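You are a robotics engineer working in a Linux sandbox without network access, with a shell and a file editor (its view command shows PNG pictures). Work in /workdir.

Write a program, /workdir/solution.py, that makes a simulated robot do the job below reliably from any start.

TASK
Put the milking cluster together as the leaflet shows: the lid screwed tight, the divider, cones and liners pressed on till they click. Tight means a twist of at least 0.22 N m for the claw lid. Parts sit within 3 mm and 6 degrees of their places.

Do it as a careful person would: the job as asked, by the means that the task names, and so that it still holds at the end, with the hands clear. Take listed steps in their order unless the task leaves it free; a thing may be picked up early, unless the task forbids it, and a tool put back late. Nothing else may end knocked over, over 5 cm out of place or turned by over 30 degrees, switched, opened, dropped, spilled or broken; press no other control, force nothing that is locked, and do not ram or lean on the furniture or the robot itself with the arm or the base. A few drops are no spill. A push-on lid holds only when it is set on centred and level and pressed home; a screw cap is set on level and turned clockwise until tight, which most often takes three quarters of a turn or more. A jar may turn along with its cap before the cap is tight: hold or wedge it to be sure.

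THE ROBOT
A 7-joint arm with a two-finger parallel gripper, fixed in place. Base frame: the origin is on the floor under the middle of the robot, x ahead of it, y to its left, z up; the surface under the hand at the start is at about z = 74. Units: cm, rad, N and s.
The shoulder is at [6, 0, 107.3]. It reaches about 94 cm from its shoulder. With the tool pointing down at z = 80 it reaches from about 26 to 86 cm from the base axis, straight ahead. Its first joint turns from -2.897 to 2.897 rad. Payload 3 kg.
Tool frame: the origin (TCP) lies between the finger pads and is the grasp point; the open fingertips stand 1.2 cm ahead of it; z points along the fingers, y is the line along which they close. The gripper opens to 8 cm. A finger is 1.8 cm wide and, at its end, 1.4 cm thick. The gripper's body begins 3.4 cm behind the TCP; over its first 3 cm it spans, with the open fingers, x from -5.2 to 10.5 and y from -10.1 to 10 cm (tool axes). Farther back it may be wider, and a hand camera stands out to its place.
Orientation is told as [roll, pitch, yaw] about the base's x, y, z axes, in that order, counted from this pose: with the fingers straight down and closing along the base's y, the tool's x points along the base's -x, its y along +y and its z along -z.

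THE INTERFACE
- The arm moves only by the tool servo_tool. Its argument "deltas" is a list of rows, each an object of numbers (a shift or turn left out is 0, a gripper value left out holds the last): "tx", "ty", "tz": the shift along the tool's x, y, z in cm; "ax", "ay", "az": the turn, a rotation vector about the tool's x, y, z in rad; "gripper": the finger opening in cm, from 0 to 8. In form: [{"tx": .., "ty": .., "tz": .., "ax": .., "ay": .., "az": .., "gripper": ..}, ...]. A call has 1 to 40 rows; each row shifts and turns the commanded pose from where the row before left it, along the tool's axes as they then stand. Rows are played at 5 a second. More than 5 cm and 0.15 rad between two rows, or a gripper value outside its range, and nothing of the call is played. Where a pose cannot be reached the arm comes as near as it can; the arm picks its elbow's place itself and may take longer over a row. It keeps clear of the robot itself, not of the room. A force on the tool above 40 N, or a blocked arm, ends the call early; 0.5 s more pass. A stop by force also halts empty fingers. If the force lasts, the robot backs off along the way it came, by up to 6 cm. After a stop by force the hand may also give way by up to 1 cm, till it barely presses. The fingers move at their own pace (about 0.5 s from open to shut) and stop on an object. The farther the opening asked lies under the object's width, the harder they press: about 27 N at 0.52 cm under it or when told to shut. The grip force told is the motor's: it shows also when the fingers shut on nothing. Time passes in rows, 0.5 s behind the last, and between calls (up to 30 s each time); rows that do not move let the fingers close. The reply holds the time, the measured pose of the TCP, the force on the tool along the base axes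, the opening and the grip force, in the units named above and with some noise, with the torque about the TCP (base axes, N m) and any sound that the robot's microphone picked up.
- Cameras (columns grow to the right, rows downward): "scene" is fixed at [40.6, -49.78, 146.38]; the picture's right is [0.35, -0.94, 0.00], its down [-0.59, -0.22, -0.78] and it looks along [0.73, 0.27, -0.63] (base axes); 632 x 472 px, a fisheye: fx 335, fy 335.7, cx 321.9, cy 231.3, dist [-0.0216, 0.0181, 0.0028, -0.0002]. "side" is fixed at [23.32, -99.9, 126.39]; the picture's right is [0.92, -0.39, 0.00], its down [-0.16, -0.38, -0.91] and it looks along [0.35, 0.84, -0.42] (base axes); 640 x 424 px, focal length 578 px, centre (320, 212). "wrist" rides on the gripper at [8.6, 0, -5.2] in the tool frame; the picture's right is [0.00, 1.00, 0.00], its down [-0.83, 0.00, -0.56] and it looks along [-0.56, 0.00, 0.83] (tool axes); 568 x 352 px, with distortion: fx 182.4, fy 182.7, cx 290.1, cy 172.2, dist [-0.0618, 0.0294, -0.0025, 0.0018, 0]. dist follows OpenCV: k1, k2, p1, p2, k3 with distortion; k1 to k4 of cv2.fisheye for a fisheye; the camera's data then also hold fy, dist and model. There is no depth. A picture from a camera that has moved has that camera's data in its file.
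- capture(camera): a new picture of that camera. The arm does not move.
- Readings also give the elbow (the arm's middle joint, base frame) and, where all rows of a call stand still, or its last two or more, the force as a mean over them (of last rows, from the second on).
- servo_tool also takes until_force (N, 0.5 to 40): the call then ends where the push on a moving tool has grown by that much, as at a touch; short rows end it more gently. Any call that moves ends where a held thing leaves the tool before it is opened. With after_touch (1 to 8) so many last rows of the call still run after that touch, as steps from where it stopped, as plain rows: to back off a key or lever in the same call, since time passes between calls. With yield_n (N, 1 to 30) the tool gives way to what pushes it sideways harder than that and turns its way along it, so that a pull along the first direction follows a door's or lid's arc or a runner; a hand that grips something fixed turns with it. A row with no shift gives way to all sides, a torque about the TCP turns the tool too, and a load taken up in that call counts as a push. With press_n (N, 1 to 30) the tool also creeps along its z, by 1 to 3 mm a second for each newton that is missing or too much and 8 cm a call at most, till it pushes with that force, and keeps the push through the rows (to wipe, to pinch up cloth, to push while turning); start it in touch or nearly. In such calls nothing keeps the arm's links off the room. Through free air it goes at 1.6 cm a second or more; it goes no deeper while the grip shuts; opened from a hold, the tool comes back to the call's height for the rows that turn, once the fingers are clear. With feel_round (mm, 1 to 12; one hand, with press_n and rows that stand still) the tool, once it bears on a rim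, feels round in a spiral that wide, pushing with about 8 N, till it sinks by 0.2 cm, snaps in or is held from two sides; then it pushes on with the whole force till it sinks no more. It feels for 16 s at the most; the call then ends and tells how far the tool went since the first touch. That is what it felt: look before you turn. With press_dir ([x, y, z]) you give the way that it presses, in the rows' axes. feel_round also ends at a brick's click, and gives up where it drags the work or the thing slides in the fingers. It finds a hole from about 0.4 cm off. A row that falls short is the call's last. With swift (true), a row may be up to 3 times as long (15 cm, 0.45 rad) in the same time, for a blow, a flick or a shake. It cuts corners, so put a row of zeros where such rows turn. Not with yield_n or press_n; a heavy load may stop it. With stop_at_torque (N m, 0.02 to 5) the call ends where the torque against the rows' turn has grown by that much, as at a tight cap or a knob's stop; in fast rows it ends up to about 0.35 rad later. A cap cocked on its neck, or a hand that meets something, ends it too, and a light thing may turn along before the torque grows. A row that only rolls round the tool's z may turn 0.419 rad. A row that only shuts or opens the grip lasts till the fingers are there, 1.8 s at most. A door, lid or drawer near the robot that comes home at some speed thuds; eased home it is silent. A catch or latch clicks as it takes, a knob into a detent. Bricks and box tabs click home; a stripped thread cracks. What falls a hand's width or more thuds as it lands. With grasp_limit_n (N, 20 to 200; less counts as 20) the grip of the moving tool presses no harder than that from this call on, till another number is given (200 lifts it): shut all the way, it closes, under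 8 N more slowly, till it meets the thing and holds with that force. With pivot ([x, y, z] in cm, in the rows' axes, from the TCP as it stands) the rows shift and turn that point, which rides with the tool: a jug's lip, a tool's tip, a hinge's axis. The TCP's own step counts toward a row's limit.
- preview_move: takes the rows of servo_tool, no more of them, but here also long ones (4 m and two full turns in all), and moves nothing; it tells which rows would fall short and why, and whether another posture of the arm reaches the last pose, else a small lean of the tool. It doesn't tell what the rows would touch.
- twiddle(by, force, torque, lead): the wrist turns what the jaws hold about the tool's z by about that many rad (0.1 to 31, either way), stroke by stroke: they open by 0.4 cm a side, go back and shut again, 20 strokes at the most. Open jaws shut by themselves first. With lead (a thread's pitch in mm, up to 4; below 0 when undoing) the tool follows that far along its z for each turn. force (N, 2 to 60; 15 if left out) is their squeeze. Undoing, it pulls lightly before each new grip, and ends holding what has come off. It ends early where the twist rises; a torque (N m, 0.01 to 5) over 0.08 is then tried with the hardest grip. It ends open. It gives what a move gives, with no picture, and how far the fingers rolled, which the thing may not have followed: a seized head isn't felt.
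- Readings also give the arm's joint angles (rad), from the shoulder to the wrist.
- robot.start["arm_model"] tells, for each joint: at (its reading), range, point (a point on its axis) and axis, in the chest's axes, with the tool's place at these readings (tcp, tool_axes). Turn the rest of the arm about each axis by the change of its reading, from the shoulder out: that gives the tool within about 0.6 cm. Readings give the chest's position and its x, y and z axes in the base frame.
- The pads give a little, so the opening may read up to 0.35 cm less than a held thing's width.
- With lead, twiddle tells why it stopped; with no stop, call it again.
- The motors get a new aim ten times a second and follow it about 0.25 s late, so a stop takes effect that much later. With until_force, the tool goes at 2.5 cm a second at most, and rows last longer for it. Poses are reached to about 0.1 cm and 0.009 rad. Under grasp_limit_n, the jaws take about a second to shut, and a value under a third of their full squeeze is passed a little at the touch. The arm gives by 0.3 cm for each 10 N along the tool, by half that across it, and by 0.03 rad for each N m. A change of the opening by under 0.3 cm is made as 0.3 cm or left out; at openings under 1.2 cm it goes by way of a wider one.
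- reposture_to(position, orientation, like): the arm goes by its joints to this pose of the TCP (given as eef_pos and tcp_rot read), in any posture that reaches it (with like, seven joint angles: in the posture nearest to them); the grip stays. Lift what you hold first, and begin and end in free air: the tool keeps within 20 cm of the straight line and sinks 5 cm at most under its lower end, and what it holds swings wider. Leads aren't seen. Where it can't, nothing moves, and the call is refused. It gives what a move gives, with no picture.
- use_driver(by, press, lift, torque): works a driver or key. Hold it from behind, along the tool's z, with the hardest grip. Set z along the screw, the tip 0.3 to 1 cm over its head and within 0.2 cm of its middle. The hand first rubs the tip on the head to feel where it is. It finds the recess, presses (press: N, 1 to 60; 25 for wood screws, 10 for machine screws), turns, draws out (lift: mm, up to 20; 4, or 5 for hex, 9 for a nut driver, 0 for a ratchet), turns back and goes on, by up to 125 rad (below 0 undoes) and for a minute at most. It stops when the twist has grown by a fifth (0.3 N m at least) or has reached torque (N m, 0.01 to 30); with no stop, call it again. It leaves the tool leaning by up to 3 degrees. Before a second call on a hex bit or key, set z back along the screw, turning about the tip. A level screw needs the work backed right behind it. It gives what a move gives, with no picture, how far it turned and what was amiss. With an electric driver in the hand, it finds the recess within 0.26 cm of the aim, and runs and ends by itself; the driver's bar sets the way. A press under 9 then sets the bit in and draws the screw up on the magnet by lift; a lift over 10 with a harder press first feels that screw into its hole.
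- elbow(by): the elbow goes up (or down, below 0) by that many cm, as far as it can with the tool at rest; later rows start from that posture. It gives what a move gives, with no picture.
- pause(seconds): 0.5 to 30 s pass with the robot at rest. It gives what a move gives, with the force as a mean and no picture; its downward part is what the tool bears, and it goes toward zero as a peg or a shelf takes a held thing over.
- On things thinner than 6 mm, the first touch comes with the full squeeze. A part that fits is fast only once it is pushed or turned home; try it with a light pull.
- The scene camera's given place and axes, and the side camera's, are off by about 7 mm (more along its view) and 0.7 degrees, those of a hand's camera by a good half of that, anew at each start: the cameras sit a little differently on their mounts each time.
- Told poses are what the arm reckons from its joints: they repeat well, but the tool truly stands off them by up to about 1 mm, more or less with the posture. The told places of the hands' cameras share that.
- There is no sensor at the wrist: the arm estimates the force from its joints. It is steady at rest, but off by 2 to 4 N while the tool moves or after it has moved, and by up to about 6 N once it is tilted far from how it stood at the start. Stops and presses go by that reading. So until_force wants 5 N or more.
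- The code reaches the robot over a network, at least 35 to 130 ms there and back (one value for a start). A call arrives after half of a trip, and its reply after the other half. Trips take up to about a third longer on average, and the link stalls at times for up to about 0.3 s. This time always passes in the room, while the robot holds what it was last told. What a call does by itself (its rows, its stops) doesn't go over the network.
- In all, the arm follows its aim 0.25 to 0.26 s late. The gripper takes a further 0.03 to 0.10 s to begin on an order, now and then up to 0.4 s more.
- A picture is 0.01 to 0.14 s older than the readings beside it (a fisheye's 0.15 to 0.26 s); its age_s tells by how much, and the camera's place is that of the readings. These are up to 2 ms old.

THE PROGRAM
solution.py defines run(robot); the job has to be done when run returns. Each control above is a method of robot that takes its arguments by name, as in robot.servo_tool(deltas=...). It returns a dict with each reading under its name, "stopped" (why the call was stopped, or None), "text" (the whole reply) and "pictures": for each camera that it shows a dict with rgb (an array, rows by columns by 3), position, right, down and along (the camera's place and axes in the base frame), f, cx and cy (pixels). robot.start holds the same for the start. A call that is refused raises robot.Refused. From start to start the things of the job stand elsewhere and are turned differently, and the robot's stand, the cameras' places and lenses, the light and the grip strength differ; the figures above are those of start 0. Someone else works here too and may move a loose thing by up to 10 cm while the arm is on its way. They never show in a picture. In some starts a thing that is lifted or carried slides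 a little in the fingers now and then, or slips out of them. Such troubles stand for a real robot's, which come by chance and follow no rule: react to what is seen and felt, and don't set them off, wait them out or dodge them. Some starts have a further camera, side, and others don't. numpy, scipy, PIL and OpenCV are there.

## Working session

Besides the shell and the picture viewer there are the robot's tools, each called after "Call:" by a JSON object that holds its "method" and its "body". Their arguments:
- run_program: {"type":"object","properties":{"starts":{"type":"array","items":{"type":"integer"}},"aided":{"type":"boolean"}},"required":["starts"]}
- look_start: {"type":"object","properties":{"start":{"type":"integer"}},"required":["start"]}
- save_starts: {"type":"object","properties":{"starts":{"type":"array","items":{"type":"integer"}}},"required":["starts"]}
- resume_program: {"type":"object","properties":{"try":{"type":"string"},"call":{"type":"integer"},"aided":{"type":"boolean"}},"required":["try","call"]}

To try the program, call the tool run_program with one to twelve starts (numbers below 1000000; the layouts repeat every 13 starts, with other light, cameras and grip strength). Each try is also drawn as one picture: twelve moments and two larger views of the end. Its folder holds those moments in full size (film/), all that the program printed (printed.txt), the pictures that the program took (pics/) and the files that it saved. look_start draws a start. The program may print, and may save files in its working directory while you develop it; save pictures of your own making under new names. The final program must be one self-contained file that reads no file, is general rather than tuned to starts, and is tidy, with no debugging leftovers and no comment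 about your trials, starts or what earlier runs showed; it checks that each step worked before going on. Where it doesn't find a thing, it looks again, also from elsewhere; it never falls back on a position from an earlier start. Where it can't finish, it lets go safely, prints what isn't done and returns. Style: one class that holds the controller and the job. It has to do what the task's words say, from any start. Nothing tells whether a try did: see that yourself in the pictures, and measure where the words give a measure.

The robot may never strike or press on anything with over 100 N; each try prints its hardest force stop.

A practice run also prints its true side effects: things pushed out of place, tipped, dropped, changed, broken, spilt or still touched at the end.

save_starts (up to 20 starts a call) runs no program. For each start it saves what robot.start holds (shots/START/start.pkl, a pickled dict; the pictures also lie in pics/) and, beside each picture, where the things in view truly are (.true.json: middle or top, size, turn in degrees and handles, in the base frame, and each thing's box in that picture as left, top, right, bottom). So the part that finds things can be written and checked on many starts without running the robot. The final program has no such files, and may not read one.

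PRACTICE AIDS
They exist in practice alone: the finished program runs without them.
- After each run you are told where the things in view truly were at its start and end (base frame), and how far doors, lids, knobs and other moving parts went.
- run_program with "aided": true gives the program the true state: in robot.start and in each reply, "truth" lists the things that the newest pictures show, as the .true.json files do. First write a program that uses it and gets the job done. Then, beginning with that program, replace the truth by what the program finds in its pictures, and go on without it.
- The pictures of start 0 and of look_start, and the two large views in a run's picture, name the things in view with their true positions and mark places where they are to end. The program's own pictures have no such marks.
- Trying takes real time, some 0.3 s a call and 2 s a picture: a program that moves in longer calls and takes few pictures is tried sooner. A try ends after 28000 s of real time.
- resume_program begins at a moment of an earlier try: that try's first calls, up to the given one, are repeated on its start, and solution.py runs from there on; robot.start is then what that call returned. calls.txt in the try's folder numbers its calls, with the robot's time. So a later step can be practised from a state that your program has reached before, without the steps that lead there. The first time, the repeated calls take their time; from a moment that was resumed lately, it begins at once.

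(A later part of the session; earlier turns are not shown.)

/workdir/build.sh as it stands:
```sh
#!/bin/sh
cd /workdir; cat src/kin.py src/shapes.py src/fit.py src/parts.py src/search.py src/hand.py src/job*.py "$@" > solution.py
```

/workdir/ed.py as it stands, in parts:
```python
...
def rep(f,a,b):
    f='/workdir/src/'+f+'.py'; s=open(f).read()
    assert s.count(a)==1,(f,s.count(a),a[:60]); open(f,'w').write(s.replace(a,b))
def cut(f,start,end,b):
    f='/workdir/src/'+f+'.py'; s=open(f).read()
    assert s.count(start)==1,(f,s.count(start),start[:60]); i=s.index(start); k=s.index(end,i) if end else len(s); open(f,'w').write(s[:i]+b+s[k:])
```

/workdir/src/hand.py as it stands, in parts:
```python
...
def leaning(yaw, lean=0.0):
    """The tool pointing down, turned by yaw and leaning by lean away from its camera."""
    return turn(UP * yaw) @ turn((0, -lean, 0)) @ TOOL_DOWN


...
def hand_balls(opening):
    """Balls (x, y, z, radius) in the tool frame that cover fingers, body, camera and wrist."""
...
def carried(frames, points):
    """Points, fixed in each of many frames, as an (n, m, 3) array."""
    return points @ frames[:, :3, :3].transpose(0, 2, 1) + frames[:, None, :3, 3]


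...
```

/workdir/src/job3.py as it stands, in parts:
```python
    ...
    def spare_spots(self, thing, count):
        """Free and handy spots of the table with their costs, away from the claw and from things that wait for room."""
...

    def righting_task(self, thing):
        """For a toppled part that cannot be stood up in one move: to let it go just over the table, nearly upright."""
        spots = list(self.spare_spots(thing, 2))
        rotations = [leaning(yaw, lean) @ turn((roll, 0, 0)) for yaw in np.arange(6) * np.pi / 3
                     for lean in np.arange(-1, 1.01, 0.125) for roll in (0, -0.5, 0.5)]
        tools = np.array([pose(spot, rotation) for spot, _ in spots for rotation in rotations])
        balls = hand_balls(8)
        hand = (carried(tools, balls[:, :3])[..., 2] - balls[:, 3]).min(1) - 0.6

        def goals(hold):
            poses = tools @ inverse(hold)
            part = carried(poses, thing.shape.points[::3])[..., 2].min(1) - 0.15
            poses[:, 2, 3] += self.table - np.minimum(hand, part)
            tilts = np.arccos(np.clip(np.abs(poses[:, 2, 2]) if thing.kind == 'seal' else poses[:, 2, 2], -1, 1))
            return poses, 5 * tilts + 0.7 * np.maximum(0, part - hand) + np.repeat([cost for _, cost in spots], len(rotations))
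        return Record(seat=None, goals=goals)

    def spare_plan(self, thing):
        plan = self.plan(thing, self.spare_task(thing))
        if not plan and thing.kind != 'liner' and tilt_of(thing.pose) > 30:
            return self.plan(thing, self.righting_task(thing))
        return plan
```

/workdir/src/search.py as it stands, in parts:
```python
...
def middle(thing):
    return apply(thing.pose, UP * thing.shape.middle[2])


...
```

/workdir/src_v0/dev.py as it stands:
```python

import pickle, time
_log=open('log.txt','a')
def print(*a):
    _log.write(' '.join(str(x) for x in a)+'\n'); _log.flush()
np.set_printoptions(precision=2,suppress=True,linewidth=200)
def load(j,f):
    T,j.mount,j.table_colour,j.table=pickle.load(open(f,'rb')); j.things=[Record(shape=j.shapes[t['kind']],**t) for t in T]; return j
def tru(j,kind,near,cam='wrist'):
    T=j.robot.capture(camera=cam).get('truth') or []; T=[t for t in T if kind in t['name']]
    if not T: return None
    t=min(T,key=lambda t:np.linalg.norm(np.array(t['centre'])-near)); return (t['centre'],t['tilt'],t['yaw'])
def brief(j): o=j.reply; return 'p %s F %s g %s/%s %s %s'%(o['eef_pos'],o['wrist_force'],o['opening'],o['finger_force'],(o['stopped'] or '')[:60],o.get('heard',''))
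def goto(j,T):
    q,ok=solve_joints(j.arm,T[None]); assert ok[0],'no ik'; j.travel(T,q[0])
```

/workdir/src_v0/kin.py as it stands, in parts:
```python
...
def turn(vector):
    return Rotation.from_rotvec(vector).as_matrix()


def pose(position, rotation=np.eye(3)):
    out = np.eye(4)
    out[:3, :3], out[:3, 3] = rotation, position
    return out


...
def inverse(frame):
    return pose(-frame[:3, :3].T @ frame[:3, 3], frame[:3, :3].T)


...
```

```bash
cd /workdir && cat src/parts.py src/hand.py src/dev.py src/drop.py t5.py rr.py
```

```text
# ---------------------------------------------------------------- the parts

SPIGOTS = [np.array([x, y, 0]) * 6.4 for x, y in ((1, 1), (1, -1), (-1, 1), (-1, -1))]
DIAGONALS = [unit(spigot) for spigot in SPIGOTS]
LINER = [(0, 0), (0.85, 0), (1.27, 1), (1.41, 5.8), (1.8, 6.1), (1.8, 7), (2.7, 7), (2.7, 9.3), (2.33, 9.7), (1.05, 9.7),
         (1.05, 7), (0, 7)]


def claw_pieces():
    pieces = [block((-8.8, -8.8, 0), (8.8, 8.8, 0.45)),
              turned([(0, 0.45), (2.2, 0.45), (2.2, 2.3), (2.85, 3.3), (2.85, 4.5), (2.47, 4.5), (2.47, 5.5),
                      (2.22, 5.5), (2.22, 3.3), (1.2, 2.2), (0, 2.2)], facets=32),
              rod((-2.5, 0, 1.67), (-8, 0, 1.67), 0.65)]
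    pieces += [turned([(0, 3.55), (1.28, 3.55), (1.28, 4.05), (0.6, 4.05), (0.6, 5.5), (0.5, 5.6), (0, 5.6)],
                      pose(spigot)) for spigot in SPIGOTS]
    hose = ((2.3, 3.0), (5.5, 1.2), (8.0, 1.2), (9.05, 2.2), (9.05, 3.5))
    for way in DIAGONALS:
        path = [way * r + UP * z for r, z in hose]
        pieces += [rod(start, end, 0.65) for start, end in zip(path, path[1:])]
    return pieces


def make_shapes():
    arc = np.linspace(0, np.pi, 9)
    shapes = {
        'ball': [turned(np.c_[np.sin(arc).round(6), 1 - np.cos(arc)], facets=16)],
        'seal': [turned([(2.55, 0), (2.95, 0), (2.95, 0.4), (2.55, 0.4)], facets=32)],
        'lid': [turned([(0, 1.8), (2.6, 1.8), (2.6, 0), (3, 0), (3, 1.8), (2.2, 2.7), (0.9, 3.05), (0.48, 3.05),
                        (0.48, 4), (0, 4)])],
        'divider': [turned([(0, 0), (1.3, 0), (1.3, 2.2), (0, 2.2)])]
        + [rod(way * 1.2 + UP * 0.75, way * 2.2 + UP * 0.75, 0.27) for way in DIAGONALS],
        'cone': [turned([(0.6, 0), (1.15, 0), (1.15, 2.22), (1.8, 2.22), (1.8, 2.5), (1.37, 2.5), (1.37, 4.3),
                         (0.6, 4.3)])],
        'shell': [turned([(1.5, 0), (1.86, 0), (1.86, 2.3), (2.14, 2.6), (2.14, 11.8), (1.81, 11.8), (1.81, 2.6),
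                          (1.5, 2.3)]), rod((2.0, 0, 4.6), (3.1, 0, 3.85), 0.27)],
        'liner': [turned(LINER)]}
    shapes = {kind: make_shape(pieces) for kind, pieces in shapes.items()}
    shapes['claw'] = make_shape(claw_pieces(), drawn=7)
    shapes['board'] = make_shape(
        [block((-4.9, -13.9, 0), (4.9, 13.9, 0.8)), turned([(0.6, 0.8), (1, 0.8), (1, 1.1), (0.6, 1.1)], pose((0, 1.43, 0)))]
        + [block((-3.45, y - 0.3, 0.8), (3.45, y + 0.3, 1.6)) for y in (7.16, 10.76)], spacing=1)
    shapes['rack'] = make_shape(
        [block((-3.45, -16.5, 7.55), (3.45, 16.5, 7.95)), block((-4.4, -16.5, 0), (4.4, 16.5, 0.35))]
        + [block((-3.45, y, 0.35), (3.45, y + 0.35, 7.55)) for y in (-16.5, 16.15)]
        + [turned([(0, 7.6), (1.85, 7.6), (1.85, 7.96), (0, 7.96)], pose((0, 8.46 * k, 0)), 12)
           for k in (-1.5, -0.5, 0.5, 1.5)], spacing=1)
    sheet = pose((-9.6, 0, 0.3), turn((0, 0.51, 0)))
    shapes['leaflet'] = make_shape(
        [block((0, -21, 0), (0.25, 21, 30), sheet), block((-9.5, -21, 0), (9.6, 21, 0.25)),
         block((0, -20.6, 0.6), (1.2, 20.6, 29.6), sheet)], spacing=1.5, cell=0.4, drawn=2)
    return shapes


# For each kind: how many there are, its colour, into how many headings a full turn is cut, and the ways it
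# may rest as (tilt in degrees, height of the cross-section by which it is recognised).
KINDS = {'claw': (1, 'slate', 72, [(0, 0.3)]),
         'rack': (1, None, 72, [(0, 7.8)]),
         'leaflet': (1, 'pale', 72, [(0, 0.15)]),
         'board': (1, 'pale', 72, [(0, 0.6)]),
         'shell': (4, 'dark', 1, [(0, 11.6), (-90, 2.1), (180, 11.6)]),
         'liner': (4, 'dark', 1, [(78, 1.9), (0, 8.8), (180, 1.5)]),
         'lid': (1, 'blue', 1, [(0, 1.5), (146, 2.5)]),
         'cone': (4, 'amber', 1, [(0, 2.8), (90, 1.6), (180, 1.5)]),
         'seal': (1, 'red', 1, [(0, 0.2), (100, 5.4)]),
         'ball': (1, 'orange', 1, [(0, 1.0)]),
         'divider': (1, 'dark', 1, [(0, 1.6), (180, 0.8), (90, 1.4)])}
FIXTURES = ('claw', 'rack', 'leaflet', 'board')
NIPPLES = {'shell': 2 * np.pi, 'divider': np.pi / 2}
SHELVES = (0.45, 0.8, 1.6)

# The leaflet's steps in their order. Each has its places on the claw and the height of the part's foot there; above
# that, the heights at which it meets its mate and at which the hand lets go; and how many degrees the hand may lean.
STEPS = {kind: Record(places=SPIGOTS if KINDS[kind][0] == 4 else [np.zeros(3)], home=home, entry=entry, let_go=let_go,
                      lean=lean)
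         for kind, home, entry, let_go, lean in (('ball', 2.2, 3.3, 3.3, 40), ('seal', 4.5, 1.0, 1.35, 48),
                                                 ('lid', 4.9, 0.6, 0, 0), ('divider', 7.9, 1.0, 0, 16),
                                                 ('cone', 4.0, 1.6, 0, 16), ('shell', 6.5, 1.8, 0, 24),
                                                 ('liner', 11.3, 7.0, 3.2, 96))}


# ---------------------------------------------------------------- the hand

CAMERA = np.array([8.6, 0, -5.2])
CAMERA_LEAN = 0.596
FINGERTIP = 1.2
HOVER = 8


def leaning(yaw, lean=0.0):
    """The tool pointing down, turned by yaw and leaning by lean away from its camera."""
    return turn(UP * yaw) @ turn((0, -lean, 0)) @ TOOL_DOWN


def viewpoint(point, azimuth, tilt, away):
    """The tool pose from which the camera looks at a point, tilted from straight down towards the azimuth."""
    along = np.array([np.sin(tilt) * np.cos(azimuth), np.sin(tilt) * np.sin(azimuth), -np.cos(tilt)])
    rotation = leaning(azimuth, tilt - CAMERA_LEAN)
    return pose(point - away * along - rotation @ CAMERA, rotation)


def hand_balls(opening):
    """Balls (x, y, z, radius) in the tool frame that cover fingers, body, camera and wrist."""
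    balls = [(0, y, z, 2.5) for y in np.linspace(-7.9, 7.9, 7) for z in (-5.5, -7.6)]
    balls += [(8.7, 0, -5.5, 2.5), (6.2, 0, -6.8, 1.4), (4, 0, -8, 1.4), (0, 7, -13, 2.8)]
    balls += [(0, 0, z, 5) for z in range(-12, -30, -4)]
    gap = opening / 2
    for side in (-1, 1):
        balls += [(0, side * 9, -4.6, 1.6), (-4, side, -5.4, 1.8), (-4, side, -7.2, 1.8),
                  (0, side * (gap + 1.1), -1.6, 1), (0, side * (gap + 1.5), -2.8, 1.3)]
        balls += [(x, side * (gap + y), 0.9, 0.3) for x in (-0.6, 0.6) for y in (0.3, 1.1)]
        balls += [(x, side * (gap + 0.7), z, 0.7) for x in (-0.25, 0.25) for z in (0.4, -0.6)]
    return np.array(balls)


def forearm_balls(arm, frames):
    """Centres (n, 4, 3) of balls of 6.5 cm radius along the forearm."""
    elbow, wrist = (frames[:, k, :3, :3] @ arm.points[k] + frames[:, k, :3, 3] for k in (3, 5))
    return elbow[:, None] + np.linspace(0.4, 1, 4)[:, None] * (wrist - elbow)[:, None]


def carried(frames, points):
    """Points, fixed in each of many frames, as an (n, m, 3) array."""
    return points @ frames[:, :3, :3].transpose(0, 2, 1) + frames[:, None, :3, 3]


def gaps(points, things, limit=10):
    """Distance from each point to the nearest of the things, up to a limit."""
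    nearest = np.full(points.shape[:-1], float(limit))
    for thing in things:
        local = apply(inverse(thing.pose), points)
        near = ((local > thing.shape.low - limit) & (local < thing.shape.high + limit)).all(-1)
        nearest[near] = np.minimum(nearest[near], distance(thing.shape, local[near]))
    return nearest


# Grips of each kind: height of the grip point, its distance from the axis, the width there, how far it lies
# ahead of the TCP, by how many degrees the jaws are twisted from square, and a cost. From ROUGH on, a grip
# only serves to bring the thing to a handier place.
ROUGH = 2
GRIPS = {'ball': [(1.0, 0, 2.0, 0.4, 0, 0), (1.0, 0, 2.0, 0.7, 0, 0.5)],
         'seal': [(0.2, side * 2.75, 0.4, depth, 0, cost) for side in (-1, 1) for depth, cost in ((0.75, 0), (1.1, 1))]
         + [(0.2, 0, 0.4, 2.75, 90, 2)],
         'lid': [(1.0, 0, 6.0, 0.4, 0, 0), (1.1, 0, 6.0, 0.8, 0, 0.6)],
         'divider': [(1.7, 0, 2.6, 0.7, 0, 0), (2.0, 0, 2.6, 0.8, 0, 1), (1.1, 0, 2.6, 0.4, 0, 2)],
         'cone': [(3.5, 0, 2.74, 0.42, 0, 0), (3.6, 0, 2.74, 0.7, 0, 0.5), (2.35, 0, 3.6, 0.3, 0, 2)],
         'shell': [(10.3, 0, 4.28, 0, 0, 0), (10.6, 0, 4.28, 0.6, 0, 0.5), (6.8, 0, 4.28, 0, 0, 2)],
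         'liner': [(8.3, 0, 5.4, 0, 0, 0), (8.3, 0, 5.4, 0.7, 0, 0.4), (8.3, 0, 5.2, 1.9, 0, 4.5), (4.4, 0, 2.8, 0.6, 0, 2)]
         + [(8.3, 0, 5.9, depth, twist, 1.8 + 1.3 * depth) for twist in (-35, -18, 18, 35) for depth in (0.5, 1.6)]
         + [(8.35, 0, 2.7 + abs(twist - 90) / 20, 3.15, twist, 3 + abs(twist - 90) / 20) for twist in (75, 90, 105)]}


def grasps_of(thing, exact):
    """Ways to take a thing with the fingers pointing more or less down.

    `hold` is the tool's pose in the thing's frame; a round thing's frame is taken to be turned to suit the grasp."""
    most = STEPS[thing.kind].lean if exact else 176
    angles = np.array([(yaw, lean) for yaw in range(0, 360, 10) for lean in range(-most, most + 1, 8)])
    spins, leans = (Rotation.from_euler('ZY', angles * keep, degrees=True).as_matrix() for keep in ((1, 0), (0, -1)))
    grasps = []
    for height, offset, width, depth, twist, cost in GRIPS[thing.kind]:
        for (yaw, lean), spin, leant in zip(angles, spins, leans) if cost < ROUGH or not exact else ():
            if thing.pose[2, :3] @ spin @ leant[:, 2] > 0.5 and (depth < 2 or abs(abs(lean) - 90) < 20):
                over_flange = 0.015 * abs(lean) * (thing.kind == 'cone' and abs(lean) < 30 and cost < ROUGH)
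                hold = backed(pose((0, offset, height + over_flange), leant @ TOOL_DOWN @ turn(UP * np.radians(twist))), depth)
                unseen = {'shell': np.cos(np.radians(yaw)) > -0.5, 'liner': lean < 0}.get(thing.kind, 0)
                grasps.append(Record(tool=thing.pose @ pose(0, spin) @ hold, width=width, depth=depth, rough=cost >= ROUGH,
                                     hold=pose(0, spin) @ hold if thing.kind in NIPPLES else hold,
                                     cost=cost + 0.8 * exact * unseen))
    return grasps


def spun(frame, count):
    """A frame in so many even turns about its own axis."""
    return np.array([frame @ pose(0, turn(UP * 2 * np.pi * k / count)) for k in range(count)])


def backed(tools, length):
    """Tool poses drawn back along their own axis."""
    return tools @ pose(-length * UP)


def raised(frames, height):
    return pose(height * UP) @ frames

import pickle, time, traceback
_log=open('log.txt','a'); _J=[None]; _N=[0,0]
def print(*a):
    _log.write(('%4d c%d p%d '%(_J[0].reply['time_s'],_N[0],_N[1]) if _J[0] else '')+' '.join(str(x) for x in a)+'\n'); _log.flush()
np.set_printoptions(precision=2,suppress=True,linewidth=200)
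def say(t): return '%s %s t%.0f y%.0f e%.2f c%.2f m%.2f'%(t.kind,middle(t).round(2),tilt_of(t.pose),np.degrees(yaw_of(t.pose)),t.edges,t.tint,t.merit)+(' n%.0f'%t.nipples if t.kind in NIPPLES else '')
def sayg(g): return 'w%.1f d%.1f lean%.0f tilt%.0f'%(g.width,g.depth,np.degrees(np.arctan2(np.hypot(*g.hold[:2,2]),-g.hold[2,2]))*(1 if g.hold[2,0]<=0 else -1),np.degrees(np.arccos(min(1,-g.tool[2,2]))))
def _near(j,t):
    T=[q for q in getattr(j.robot,'last_truth',None) or [] if q['name'].endswith(t.kind)]
    return min(T,key=lambda q:np.linalg.norm(np.array(q['centre'])-middle(t)),default=None)
def true_pose(j,t):
    q=_near(j,t)
    if not q: return ''
    c=apply(t.pose,t.shape.middle if t.kind=='shell' else UP*t.shape.middle[2])
    return '| true-est %s tilt %d yaw %d'%((np.array(q['centre'])-c).round(2),q['tilt'],q['yaw'])
def true_hold(j): return true_pose(j,j.held) if j.held else ''
def brief(j): o=j.reply; return 'p %s F %s g %s/%s %s %s'%(o['eef_pos'],o['wrist_force'],o['opening'],o['finger_force'],(o['stopped'] or '')[:70],o.get('heard',''))
def goto(j,T):
    q,ok=solve_joints(j.arm,T[None]); assert ok[0],'no ik'; j.travel(T,q[0])
class Spy:
    def __init__(s,r): s.r=r; s.start=r.start; s.Refused=r.Refused; s.last_truth=None
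    def __getattr__(s,n):
        def call(**k):
            _N[0]+=1; o=getattr(s.r,n)(**k); _N[1]+=n=='capture'
            if 'truth' in o: s.last_truth=o['truth']
            if n=='capture' and _J[0]:
                j=_J[0]; pickle.dump(dict(p=_N[1],truth=o.get('truth'),opening=j.opening,tool=j.tool,in_hand=j.in_hand,width=j.width,held=j.held and j.held.kind),open('shots.pkl','ab'))
            if o.get('heard') not in (None,'snap'): print('  HEARD',o['heard'])
            if 'limit' in (o.get('stopped') or ''): print('  STOP',n,o['stopped'].split('limit')[1][:9],o['eef_pos'],[f.name for f in traceback.extract_stack()][-7:-3])
            for key in o:
                if 'reach' in key: print('  REACH',str(o[key])[:120])
            return o
        return call
def dump(j,f):
    pickle.dump(dict(things=[{k:v for k,v in vars(t).items() if k!='shape'} for t in j.things],mount=j.mount,table_colour=j.table_colour,extent=j.extent,rack_home=j.rack_home,N=list(_N)),open(f,'wb'))
def undump(j,f):
    d=pickle.load(open(f,'rb')); j.things=[]
    for v in d.pop('things'): t=Thing(v['kind'],j.shapes[v['kind']],v['pose']); vars(t).update(v); j.things.append(t)
    _N[:]=d.pop('N'); vars(j).update(d); j.claw=j.things[0]; return j
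class Logged(ClusterAssembly):
    def advance(s):
        dump(s,'state%04d.pkl'%_N[0]); return ClusterAssembly.advance(s)
def run(robot):
    if 'arm_model' not in robot.start: robot.start['arm_model']=None
    j=Logged(Spy(robot)); _J[0]=j
    try: j.run()
    except Exception: print(traceback.format_exc())
_bring=Logged.bring; _DROPS={'seal':1,'lid':2,'divider':2,'cone':2,'shell':2,'liner':1}
def bring(s,task):
    k=s.held.kind
    if task.seat is not None and _DROPS.get(k):
        _DROPS[k]-=1; sp=s.spare_task(s.held); c=sp.goals[0][:3,3]; rng=np.random.default_rng(int(s.reply['time_s']*10))
        for _ in range(50):
            T=pose((c[0],c[1],93),leaning(rng.uniform(-1.5,1.5),rng.uniform(.2,.9))); q,ok=solve_joints(s.arm,T[None])
            if ok[0]: break
        s.travel(T,q[0]); print('DROP',k); s.grip(8)
    return _bring(s,task)
Logged.bring=bring
exec(open('rr.py').read())
R=Run('028_start36'); j=R.job(61)
def show(t):
    t0=time.time(); p=j.spare_plan(t); o=''
    if p: q=j.placings(t,[p.grasp.hold],p.grasp.width,p.task)[0]; o='cost %.1f %s %s -> tilt %.0f drop %.1f'%(p.cost,sayg(p.grasp),[b.kind for b in p.blockers],tilt_of(q.goal),apply(q.goal,t.shape.points)[:,2].min()-74)
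    print(t.kind,round(tilt_of(t.pose)),o,'%.0fs'%(time.time()-t0))
t=j.loose('lid')[0]; show(t); j.things.remove(t)
for kind,tilt in (('lid',146),('divider',180),('divider',100),('cone',180),('cone',103),('cone',76),('shell',-90),('shell',180),('seal',100),('liner',180)):
    t=Thing(kind,j.shapes[kind],pose((52,14,74))@resting(j.shapes[kind],tilt,1.)); j.things.append(t); show(t); j.things.remove(t)
exec(open('/workdir/dv.py').read())
exec(open('/workdir/src/dev.py').read().replace("_log=open('log.txt','a')","_log=sys.stdout"))
class Run:
    def __init__(s,name):
        s.d=sorted(glob.glob('/workdir/runs/*'+name))[-1]; s.shots={}; f=open(s.d+'/shots.pkl','rb')
        while True:
            try: x=pickle.load(f); s.shots[x['p']]=x
            except EOFError: break
        s.pics=sorted(glob.glob(s.d+'/pics/*wrist.png'),key=lambda n:int(os.path.basename(n).split('_')[0]))
        s.states=[(pickle.load(open(f,'rb'))['N'][1],f) for f in sorted(glob.glob(s.d+'/state*.pkl'))]
        s.log=open(s.d+'/log.txt').read().splitlines(); s.j=newjob()
    def job(s,p):
        f=[f for n,f in s.states if n<p] or [s.states[0][1]]; return undump(s.j,f[-1])
    def view(s,p):
        x=s.shots[p]; v=make_view(pic(s.pics[p]),x['tool'],x['opening']); mount_camera([v],s.j.mount); return v
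```

```bash
cd /workdir && cat ed.py && cat > p6.py <<'EOF'
from ed import *
rep('job3.py',"for lean in np.arange(-1, 1.01, 0.125) for roll in (0, -0.5, 0.5)]","for lean in np.arange(-1, 1.51, 0.125) for roll in (0, -0.5, 0.5)]")
rep('job3.py',"return poses, 5 * tilts + 0.7 * np.maximum(0, part - hand)","return poses, 9 * tilts + 0.8 * np.maximum(0, part - hand)")
EOF
python3 p6.py; ./build.sh; timeout 550 python3 t5.py 2>&1 | tail -14 | cut -c1-200
```

```text
import sys
def rep(f,a,b):
    f='/workdir/src/'+f+'.py'; s=open(f).read()
    assert s.count(a)==1,(f,s.count(a),a[:60]); open(f,'w').write(s.replace(a,b))
def cut(f,start,end,b):
    f='/workdir/src/'+f+'.py'; s=open(f).read()
    assert s.count(start)==1,(f,s.count(start),start[:60]); i=s.index(start); k=s.index(end,i) if end else len(s); open(f,'w').write(s[:i]+b+s[k:])
lid 145 cost 8.9 w6.0 d0.8 lean-120 tilt36 [] -> tilt 63 drop 0.2 14s
lid 146 cost 8.0 w6.0 d0.4 lean112 tilt41 [] -> tilt 83 drop 0.2 16s
divider 180 cost 13.4 w2.6 d0.4 lean-160 tilt20 [] -> tilt 117 drop 0.2 3s
divider 100 cost 5.5 w2.6 d0.7 lean-80 tilt22 [] -> tilt 30 drop 0.1 6s
cone 180 cost 12.7 w3.6 d0.3 lean136 tilt44 [] -> tilt 115 drop 0.2 6s
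cone 103 cost 5.7 w2.7 d0.7 lean-80 tilt25 [] -> tilt 23 drop 0.2 14s
cone 76 cost 1.7 w2.7 d0.7 lean-56 tilt27 [] -> tilt 0 drop 0.2 1s
shell 90 cost 1.4 w4.3 d0.0 lean56 tilt34 [] -> tilt 0 drop 0.2 1s
shell 180  0s
seal 100 cost 2.1 w0.4 d0.8 lean136 tilt40 [] -> tilt 179 drop 1.2 6s
liner 180 cost 6.2 w2.8 d0.6 lean-136 tilt44 [] -> tilt 78 drop 0.2 1sTraceback (most recent call last):
  File "/workdir/p6.py", line 2, in <module>
    rep('job3.py',"for lean in np.arange(-1, 1.01, 0.125) for roll in (0, -0.5, 0.5)]","for lean in np.arange(-1, 1.51, 0.125) for roll in (0, -0.5, 0.5)]")
    ~~~^^^^^^^^^^^^^^^^^^^^^^^^^^^^^^^^^^^^^^^^^^^^^^^^^^^^^^^^^^^^^^^^^^^^^^^^^^^^^^^^^^^^^^^^^^^^^^^^^^^^^^^^^^^^^^^^^^^^^^^^^^^^^^^^^^^^^^^^^^^^^^^^^^^^^
  File "/workdir/ed.py", line 3, in rep
    f='/workdir/src/'+f+'.py'; s=open(f).read()
                                 ~~~~^^^
FileNotFoundError: [Errno 2] No such file or directory: '/workdir/src/job3.py.py'
```

```bash
cd /workdir && cat src/kin.py src/search.py
```

```text
import numpy as np
import cv2
from types import SimpleNamespace as Record
from scipy import ndimage
from scipy.spatial.transform import Rotation

UP = np.array([0.0, 0.0, 1.0])
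TOOL_DOWN = np.diag([-1.0, 1.0, -1.0])


def turn(vector):
    return Rotation.from_rotvec(vector).as_matrix()


def pose(position, rotation=np.eye(3)):
    out = np.eye(4)
    out[:3, :3], out[:3, 3] = rotation, position
    return out


def apply(frame, points):
    return np.asarray(points, float) @ frame[:3, :3].T + frame[:3, 3]


def inverse(frame):
    return pose(-frame[:3, :3].T @ frame[:3, 3], frame[:3, :3].T)


def unit(vector):
    return vector / (np.linalg.norm(vector, axis=-1, keepdims=True) + 1e-12)


def wrapped(angle, period=2 * np.pi):
    return (angle + period / 2) % period - period / 2


def forward(arm, joints):
    """Link frames (n, 8, 4, 4) for rows of joint angles; the last frame is the tool's."""
    joints = np.atleast_2d(joints)
    frames = np.empty((len(joints), 8, 4, 4))
    chain = np.eye(4)
    for i in range(7):
        angle = (joints[:, i] - arm.at[i])[:, None, None]
        cross = np.cross(np.eye(3), arm.axes[i])
        step = np.tile(np.eye(4), (len(joints), 1, 1))
        step[:, :3, :3] += np.sin(angle) * cross + (1 - np.cos(angle)) * cross @ cross
        step[:, :3, 3] = arm.points[i] - step[:, :3, :3] @ arm.points[i]
        frames[:, i] = chain = chain @ step
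    frames[:, 7] = chain @ arm.tool
    return frames


def solve_joints(arm, goals, seeds=None, rounds=40):
    """Damped least squares towards tool poses, with the elbow kept up; gives joints and who arrived."""
    joints = np.array(np.broadcast_to(natural_joints(arm, goals) if seeds is None else seeds, (len(goals), 7)))
    ease = np.array([1, 1, 0.25, 1, 1, 1, 1.0])
    middle = (arm.low[6] + arm.high[6]) / 2
    for count in range(rounds):
        frames = forward(arm, joints)
        tool = frames[:, 7]
        spin = Rotation.from_matrix(goals[:, :3, :3] @ tool[:, :3, :3].transpose(0, 2, 1)).as_rotvec()
        error = np.hstack([(goals[:, :3, 3] - tool[:, :3, 3]) / 30, spin])
        if np.abs(error).max(initial=0) < 1e-4:
            break
        axes = np.einsum('nkij,kj->nki', frames[:, :7, :3, :3], arm.axes)
        points = np.einsum('nkij,kj->nki', frames[:, :7, :3, :3], arm.points) + frames[:, :7, :3, 3]
        jacobian = np.concatenate([np.cross(axes, tool[:, None, :3, 3] - points) / 30, axes], 2)
        jacobian = (jacobian * ease[:, None]).transpose(0, 2, 1)
        gram = jacobian @ jacobian.transpose(0, 2, 1) + 1e-3 * np.eye(6)
        step = ease * np.einsum('nik,ni->nk', jacobian, np.linalg.solve(gram, error[..., None])[..., 0])
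        joints += step * np.minimum(1, 0.5 / (np.abs(step).max(1, keepdims=True) + 1e-9))
        roll = wrapped(joints[:, 6] - middle) + middle
        joints = np.clip(joints, arm.low, arm.high)
        if seeds is None and count < rounds / 2:
            joints[:, 6] = roll
    return joints, (np.abs(error).max(1) < 2e-3) & (np.abs(joints[:, 6] - middle) <= arm.high[6] - middle + 1e-6)


def make_arm(start):
    model, chest = start['arm_model'], np.array(start['chest position'])
    limits = np.array(model['range'])
    low, high = limits[:, 0] + 0.15, limits[:, 1] - 0.15
    low[3] = 0.56
    tool = Rotation.from_matrix(np.array(model['tool_axes']).T).as_matrix()
    return Record(at=np.array(model['at']), axes=unit(np.array(model['axis'])), low=low, high=high,
                  points=np.array(model['point']) + chest, tool=pose(np.array(model['tcp']) + chest, tool))


def natural_joints(arm, goals):
    """Elbow-up first guesses for tool poses."""
    wrist = goals[:, :3, 3] - 20 * goals[:, :3, 2] - arm.points[0]
    bearing = np.arctan2(wrist[:, 1], wrist[:, 0])
    yaw = np.arctan2(goals[:, 1, 1] - goals[:, 0, 0], goals[:, 0, 1] + goals[:, 1, 0]) - np.pi / 2
    joints = np.tile([0, 0.6, 0, 1.8, 0, 0.8, 0], (len(goals), 1))
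    joints[:, 0], joints[:, 6] = bearing, bearing - yaw
    return joints


# ---------------------------------------------------------------- finding things

FLAT = np.array([1, 1, 1e-4, 1e-5, 1e-5, 0.3])
LOOSE = np.array([1, 1, 1, 0.3, 0.3, 0.3])
ROUND = np.array([1, 1, 1, 1e-5, 1e-5, 1e-5])
LEVEL = np.array([1, 1, 1e-4, 1e-5, 1e-5, 1e-5])
IN_REACH = (30, 108, -76, 76)


def table_colour(views, height):
    grid = np.stack(np.meshgrid(np.arange(42, 90, 2), np.arange(-45, 45, 2), height), -1).reshape(-1, 3)
    pixels = [project(view, grid) for view in views]
    return np.median(np.vstack([sample(view.rgb, at)[sample(view.free, at) > 0.99] for view, at in zip(views, pixels)]), 0)


def colour_share(rgb, colour, table):
    """How well each pixel has the named colour, judged against the table top's."""
    tones = np.log((rgb + 12) / (table + 12))
    light, red, blue = tones[..., 1], tones[..., 0] - tones[..., 1], tones[..., 2] - tones[..., 1]
    cool = blue - red
    margins = {'amber': (-0.3 - blue, -0.05 - red - 0.6 * blue),
               'orange': (-0.2 - blue, red + 0.6 * blue + 0.05),
               'red': (red + 0.45 * blue - 0.1, blue + 0.15),
               'blue': (cool - 0.66,),
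               'slate': (cool - 0.41, 0.68 - cool),
               'pale': (cool - 0.13, 0.45 - cool, (light + 0.4) / 3),
               'dark': (-0.15 - light / 3, 0.43 - cool, np.maximum(cool - 0.1, -0.4 - light / 3))}
    return np.clip(0.5 + np.min(margins[colour], 0) / 0.08, 0, 1).astype(np.float32)


def edge_directions(image, faint):
    """Edges as doubled-angle vectors, of length near 1 where they are clear."""
    along, across = (np.atleast_3d(cv2.Sobel(image, cv2.CV_32F, *order)) / 8 for order in ((1, 0), (0, 1)))
    vectors = np.dstack([(along ** 2 - across ** 2).sum(2), 2 * (along * across).sum(2)])
    return vectors / ((along ** 2 + across ** 2).sum(2, keepdims=True) + faint ** 2)


def plane_evidence(views, grid, colour, table):
    """The colour and the edges that the views agree on in a level grid of points."""
    total, count = np.zeros(grid.shape[:2] + (3,), np.float32), np.full(grid.shape[:2], 0.1, np.float32)
    for view in views:
        pixels = project(view, grid)
        sight = view.camera[:3, 3] - grid
        weight = cv2.erode(sample(view.free, pixels), None) * np.maximum(unit(sight)[..., 2], 0) ** 3
        total[..., 1:] += weight[..., None] * edge_directions(sample(cv2.blur(view.tone, (2, 2)), pixels), 0.35)
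        if colour:
            total[..., 0] += weight * sample(colour_share(view.rgb, colour, table), pixels)
        count += weight
    return total / count[..., None]


def resting(shape, tilt, heading):
    """The shape's pose when it rests so, with its middle over the origin."""
    rotation = turn(UP * heading) @ turn((0, np.radians(tilt), 0))
    middle = UP * shape.middle[2] @ rotation.T
    return pose((-middle[0], -middle[1], -(shape.points @ rotation[2]).min()), rotation)


def section_kernel(shape, rest, height, cell, solid):
    """What plane_evidence should look like round a thing that rests so."""
    steps = np.arange(-int(shape.reach / cell) - 4, int(shape.reach / cell) + 5) * cell
    plane = np.stack(np.broadcast_arrays(steps[:, None], steps[None], height), -1)
    inside = distance(shape, apply(inverse(rest), plane)) < 0.08
    filled = ndimage.binary_fill_holes(inside) if solid else inside
    around = ndimage.binary_dilation(filled, iterations=3) & ~ndimage.binary_dilation(filled)
    edges = edge_directions(cv2.GaussianBlur(inside.astype(np.float32), None, 0.8), 0.2)
    return np.dstack([filled / filled.sum() - 0.6 * around / around.sum(),
                      edges / np.linalg.norm(edges, axis=2).sum()]).astype(np.float32)


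def proposals(kind, shape, rests, views, area, floors, table, cell=0.4):
    """Likely poses of such a thing within the area (x0, x1, y0, y1), the best first."""
    xs, ys = np.arange(area[0], area[1], cell), np.arange(area[2], area[3], cell)
    found = []
    for tilt, height in rests:
        count = KINDS[kind][2] if tilt % 180 == 0 else 24
        colour = 'pale' if (kind, tilt) == ('shell', -90) else KINDS[kind][1]
        poses = [resting(shape, tilt, 2 * np.pi * k / count) for k in range(count)]
        kernels = [section_kernel(shape, rest, height, cell, kind != 'seal') for rest in poses]
        for floor in floors:
            grid = np.stack(np.broadcast_arrays(xs[:, None], ys[None], floor + height), -1)
            layers = cv2.split(plane_evidence(views, grid, colour, table))
            scores = np.array([sum(cv2.filter2D(layer, -1, kernel[..., k], borderType=cv2.BORDER_CONSTANT)
                                   for k, layer in enumerate(layers)) for kernel in kernels])
            best = scores.max(0)
            for i, j in np.argwhere((best == ndimage.maximum_filter(best, 7)) & (best > 0.15)):
                found.append((best[i, j], pose((xs[i], ys[j], floor)) @ poses[scores[:, i, j].argmax()]))
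    return sorted(found, key=lambda entry: -entry[0])


class Thing:
    """Something on the table. A part has a `seat` once it is on the claw, and is `fast` once it is fully home."""

    def __init__(self, kind, shape, where, seat=None):
        self.kind, self.shape, self.pose, self.seat, self.fast = kind, shape, where, seat, False
        self.slack, self.doubtful = LOOSE, False
        self.edges = self.tint = self.belief = self.merit = self.nipples = 0.0
        self.moves = self.failures = self.presses = 0


def middle(thing):
    return apply(thing.pose, UP * thing.shape.middle[2])


def flipped(thing):
    return thing.pose @ pose(2 * UP * thing.shape.middle[2], turn((np.pi, 0, 0)))


def tilt_of(frame):
    return np.degrees(np.arccos(np.clip(frame[2, 2], -1, 1)))


def yaw_of(frame):
    return np.arctan2(frame[1, 0] - frame[0, 1], frame[0, 0] + frame[1, 1])


def clash(thing, other):
    """Whether two things claim the same space."""
    apart = np.linalg.norm(middle(thing) - middle(other))
    if apart > thing.shape.reach + other.shape.reach:
        return False
    return (thing.kind == other.kind and apart < 1.8) or any(
        distance(a.shape, apply(inverse(a.pose) @ b.pose, np.vstack([b.shape.points[::3], b.shape.middle]))).min() < -0.8
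        for a, b in ((thing, other), (other, thing)))


def judge(lines, table):
    """Notes in the thing how well its fitted outlines lie on edges and enclose the right colour, from 0 to 1."""
    thing = lines[0].thing
    points, rim = np.vstack([line.points for line in lines]), np.concatenate([line.rim & ~line.nipple for line in lines])
    agree = np.concatenate([np.minimum(2 * line.clear, 1) * (np.abs(edge_rows(line)[0]) < 0.9) for line in lines])
    thing.edges = agree[rim].sum() / (rim.sum() + (150 if thing.kind in FIXTURES else 4))
    if thing.kind == 'shell':  # seen from above, its sides mirror the table and only the bore stands out
        bore = (points[:, 2] > 11.7) & (np.hypot(points[:, 0], points[:, 1]) < 1.9)
        thing.edges = max(thing.edges, (thing.edges + agree[bore].sum() / (bore.sum() + 2)) / 2)
    thing.tint = thing.edges
    if rim.any() and thing.kind not in (*FIXTURES, 'shell'):
        depth = 0.6 if thing.kind == 'seal' else 2
        inside = np.concatenate([sample(line.view.rgb, line.pixels - depth * line.normals)[line.rim & ~line.nipple]
                                 for line in lines])
        thing.tint = colour_share(inside, KINDS[thing.kind][1], table).sum() / (len(inside) + 1)
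    thing.belief = np.sqrt(thing.edges * thing.tint)
    return thing.belief


def in_sight(thing):
    """Whether a thing that was expected in a close view is there, in spite of shade and glare."""
    return thing.edges > (0.2 if thing.kind == 'divider' else 0.38) and thing.tint > 0.12


def sits_on(thing, seat):
    """Whether a part is over its seat and about level, however high."""
    return np.linalg.norm((middle(thing) - seat[:3, 3])[:2]) < 0.7 and tilt_of(thing.pose) < (25 if thing.kind == 'seal' else 12)


def twist_of(thing):
    """By how much a part with nipples is turned from how it should sit."""
    return wrapped(yaw_of(inverse(thing.seat) @ thing.pose), NIPPLES[thing.kind])


def turn_to_nipples(thing, views, others):
    """Turns a thing about its axis to where its nipples show best; gives how clearly they show there."""
    start, marks = thing.pose, []
    poses = [start @ pose(0, turn(UP * angle)) for angle in np.arange(0, NIPPLES[thing.kind], 0.07)]
    for thing.pose in poses:
        lines = [find_edges(outline(thing, view, others, thing.shape.piece > 0), 2) for view in views]
        marks.append(sum((line.clear * np.exp(-(line.shift / 1.3) ** 2) - 0.25)[line.rim].sum() for line in lines))
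    thing.pose = poses[np.argmax(marks)]
    return max(marks)
```

```bash
cd /workdir && sed -i "s/job3.py/job3/" p6.py && python3 p6.py; ./build.sh; timeout 570 python3 t5.py 2>&1 | tail -14 | cut -c1-200
```

```text
lid 145 cost 13.3 w6.0 d0.8 lean-120 tilt36 [] -> tilt 63 drop 0.2 18s
lid 146 cost 12.7 w6.0 d0.8 lean-112 tilt35 [] -> tilt 55 drop 0.2 20s
divider 180 cost 21.3 w2.6 d0.4 lean-160 tilt20 [] -> tilt 105 drop 1.3 4s
divider 100 cost 7.6 w2.6 d0.7 lean-80 tilt22 [] -> tilt 30 drop 0.1 8s
cone 180 cost 20.1 w3.6 d0.3 lean128 tilt52 [] -> tilt 42 drop 8.9 7s
cone 103 cost 7.3 w2.7 d0.7 lean-80 tilt25 [] -> tilt 23 drop 0.2 16s
cone 76 cost 1.7 w2.7 d0.7 lean-56 tilt27 [] -> tilt 0 drop 0.2 1s
shell 90 cost 1.4 w4.3 d0.0 lean56 tilt34 [] -> tilt 0 drop 0.2 1s
shell 180  0s
seal 100 cost 2.3 w0.4 d0.8 lean136 tilt40 [] -> tilt 179 drop 1.2 7s
liner 180 cost 6.2 w2.8 d0.6 lean-136 tilt44 [] -> tilt 78 drop 0.2 1s
```

```bash
cd /workdir && sed -i "s/np.arange(-1, 1.51, 0.125)/np.arange(-1.5, 0.9, 0.125)/" src/job3.py; ./build.sh; timeout 570 python3 t5.py 2>&1 | tail -14 | cut -c1-200
```

```text
lid 145 cost 13.3 w6.0 d0.8 lean-120 tilt36 [] -> tilt 63 drop 0.2 16s
lid 146 cost 12.7 w6.0 d0.8 lean-112 tilt35 [] -> tilt 55 drop 0.2 17s
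divider 180 cost 20.6 w2.6 d0.4 lean-160 tilt20 [] -> tilt 74 drop 4.2 3s
divider 100 cost 7.5 w2.6 d0.7 lean-80 tilt22 [] -> tilt 16 drop 1.4 6s
cone 180 cost 20.1 w3.6 d0.3 lean-152 tilt28 [] -> tilt 66 drop 4.1 6s
cone 103 cost 6.8 w2.7 d0.7 lean-80 tilt25 [] -> tilt 16 drop 0.2 12s
cone 76 cost 1.7 w2.7 d0.7 lean-56 tilt27 [] -> tilt 0 drop 0.2 0s
shell 90 cost 1.4 w4.3 d0.0 lean56 tilt34 [] -> tilt 0 drop 0.2 1s
shell 180  0s
seal 100 cost 2.3 w0.4 d0.8 lean136 tilt40 [] -> tilt 179 drop 1.2 6s
liner 180 cost 6.2 w2.8 d0.6 lean-136 tilt44 [] -> tilt 78 drop 0.2 1s
```

```bash
cd /workdir && cat > p6.py <<'EOF'
from ed import *
cut('job3',"    def righting_task","    def spare_plan",'''    def righting_task(self, thing):
        """For a part that cannot be stood up in one move: to let it go just over the table, as upright as can be."""
        spots = list(self.spare_spots(thing, 2))
        rotations = [leaning(yaw, lean) @ turn((roll, 0, 0)) for yaw in np.arange(6) * np.pi / 3
                     for lean in np.arange(-1.5, 0.9, 0.125) for roll in (0, -0.5, 0.5)]
        tools = np.array([pose(spot, rotation) for spot, _ in spots for rotation in rotations])
        costs = np.repeat([cost for _, cost in spots], len(rotations))
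        balls, points = hand_balls(8), thing.shape.points
        hand = (carried(tools, balls[:, :3])[..., 2] - balls[:, 3]).min(1) - 0.6
        tipping = np.arctan2(points[points[:, 2] < 0.1, 0].max(), thing.shape.middle[2])

        def goals(hold):
            poses = tools @ inverse(hold)
            part = carried(poses, points[::3])[..., 2].min(1) - 0.15
            poses[:, 2, 3] += self.table - np.minimum(hand, part)
            tilts = np.arccos(np.clip(np.abs(poses[:, 2, 2]) if thing.kind == 'seal' else poses[:, 2, 2], -1, 1))
            toppling = 14 * np.minimum(tilts / tipping, 1) ** 2 + 8 * np.maximum(0, tilts - 1.6)
            return poses, costs + toppling + 0.8 * np.maximum(0, part - hand)
        return Record(seat=None, goals=goals)

''')
EOF
python3 p6.py; ./build.sh; timeout 570 python3 t5.py 2>&1 | tail -14 | cut -c1-200
```

```text
lid 145 cost 15.0 w6.0 d0.8 lean-120 tilt36 [] -> tilt 40 drop 2.6 14s
lid 146 cost 12.1 w6.0 d0.8 lean-112 tilt35 [] -> tilt 26 drop 3.8 16s
divider 180 cost 20.6 w2.6 d0.4 lean-160 tilt20 [] -> tilt 96 drop 1.8 3s
divider 100 cost 6.4 w2.6 d0.7 lean-80 tilt22 [] -> tilt 16 drop 1.4 7s
cone 180 cost 19.9 w3.6 d0.3 lean136 tilt44 [] -> tilt 115 drop 0.2 6s
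cone 103 cost 7.0 w2.7 d0.7 lean-80 tilt25 [] -> tilt 1 drop 1.5 14s
cone 76 cost 1.7 w2.7 d0.7 lean-56 tilt27 [] -> tilt 0 drop 0.2 1s
shell 90 cost 1.4 w4.3 d0.0 lean56 tilt34 [] -> tilt 0 drop 0.2 1s
shell 180  0s
seal 100 cost 1.5 w0.4 d0.8 lean-152 tilt53 [] -> tilt 166 drop 0.3 6s
liner 180 cost 6.2 w2.8 d0.6 lean-136 tilt44 [] -> tilt 78 drop 0.2 1s
```

```bash
cd /workdir && cat > p7.py <<'EOF'
from ed import *
rep('hand',"(6.8, 0, 4.28, 0, 0, 2)],","(6.8, 0, 4.28, 0, 0, 2), (1.4, 0, 3.72, 0, 0, 3)],")
rep('drop',"{'seal':1,'lid':2,'divider':2,'cone':2,'shell':2,'liner':1}","{'ball':1,'seal':1,'lid':1,'divider':1,'cone':2,'shell':1,'liner':1}")
rep('drop',"c=sp.goals[0][:3,3]","c=sp.goals(None)[0][0][:3,3]")
rep('drop',"c[1],93)","c[1],{'shell':90,'liner':86}.get(k,83))")
rep('drop',"rng.uniform(.2,.9)","rng.uniform(.0,.6)")
EOF
python3 p7.py; ./build.sh src/dev.py src/drop.py; python3 -c "import ast;ast.parse(open('solution.py').read())"
```

```text
(no output)
```

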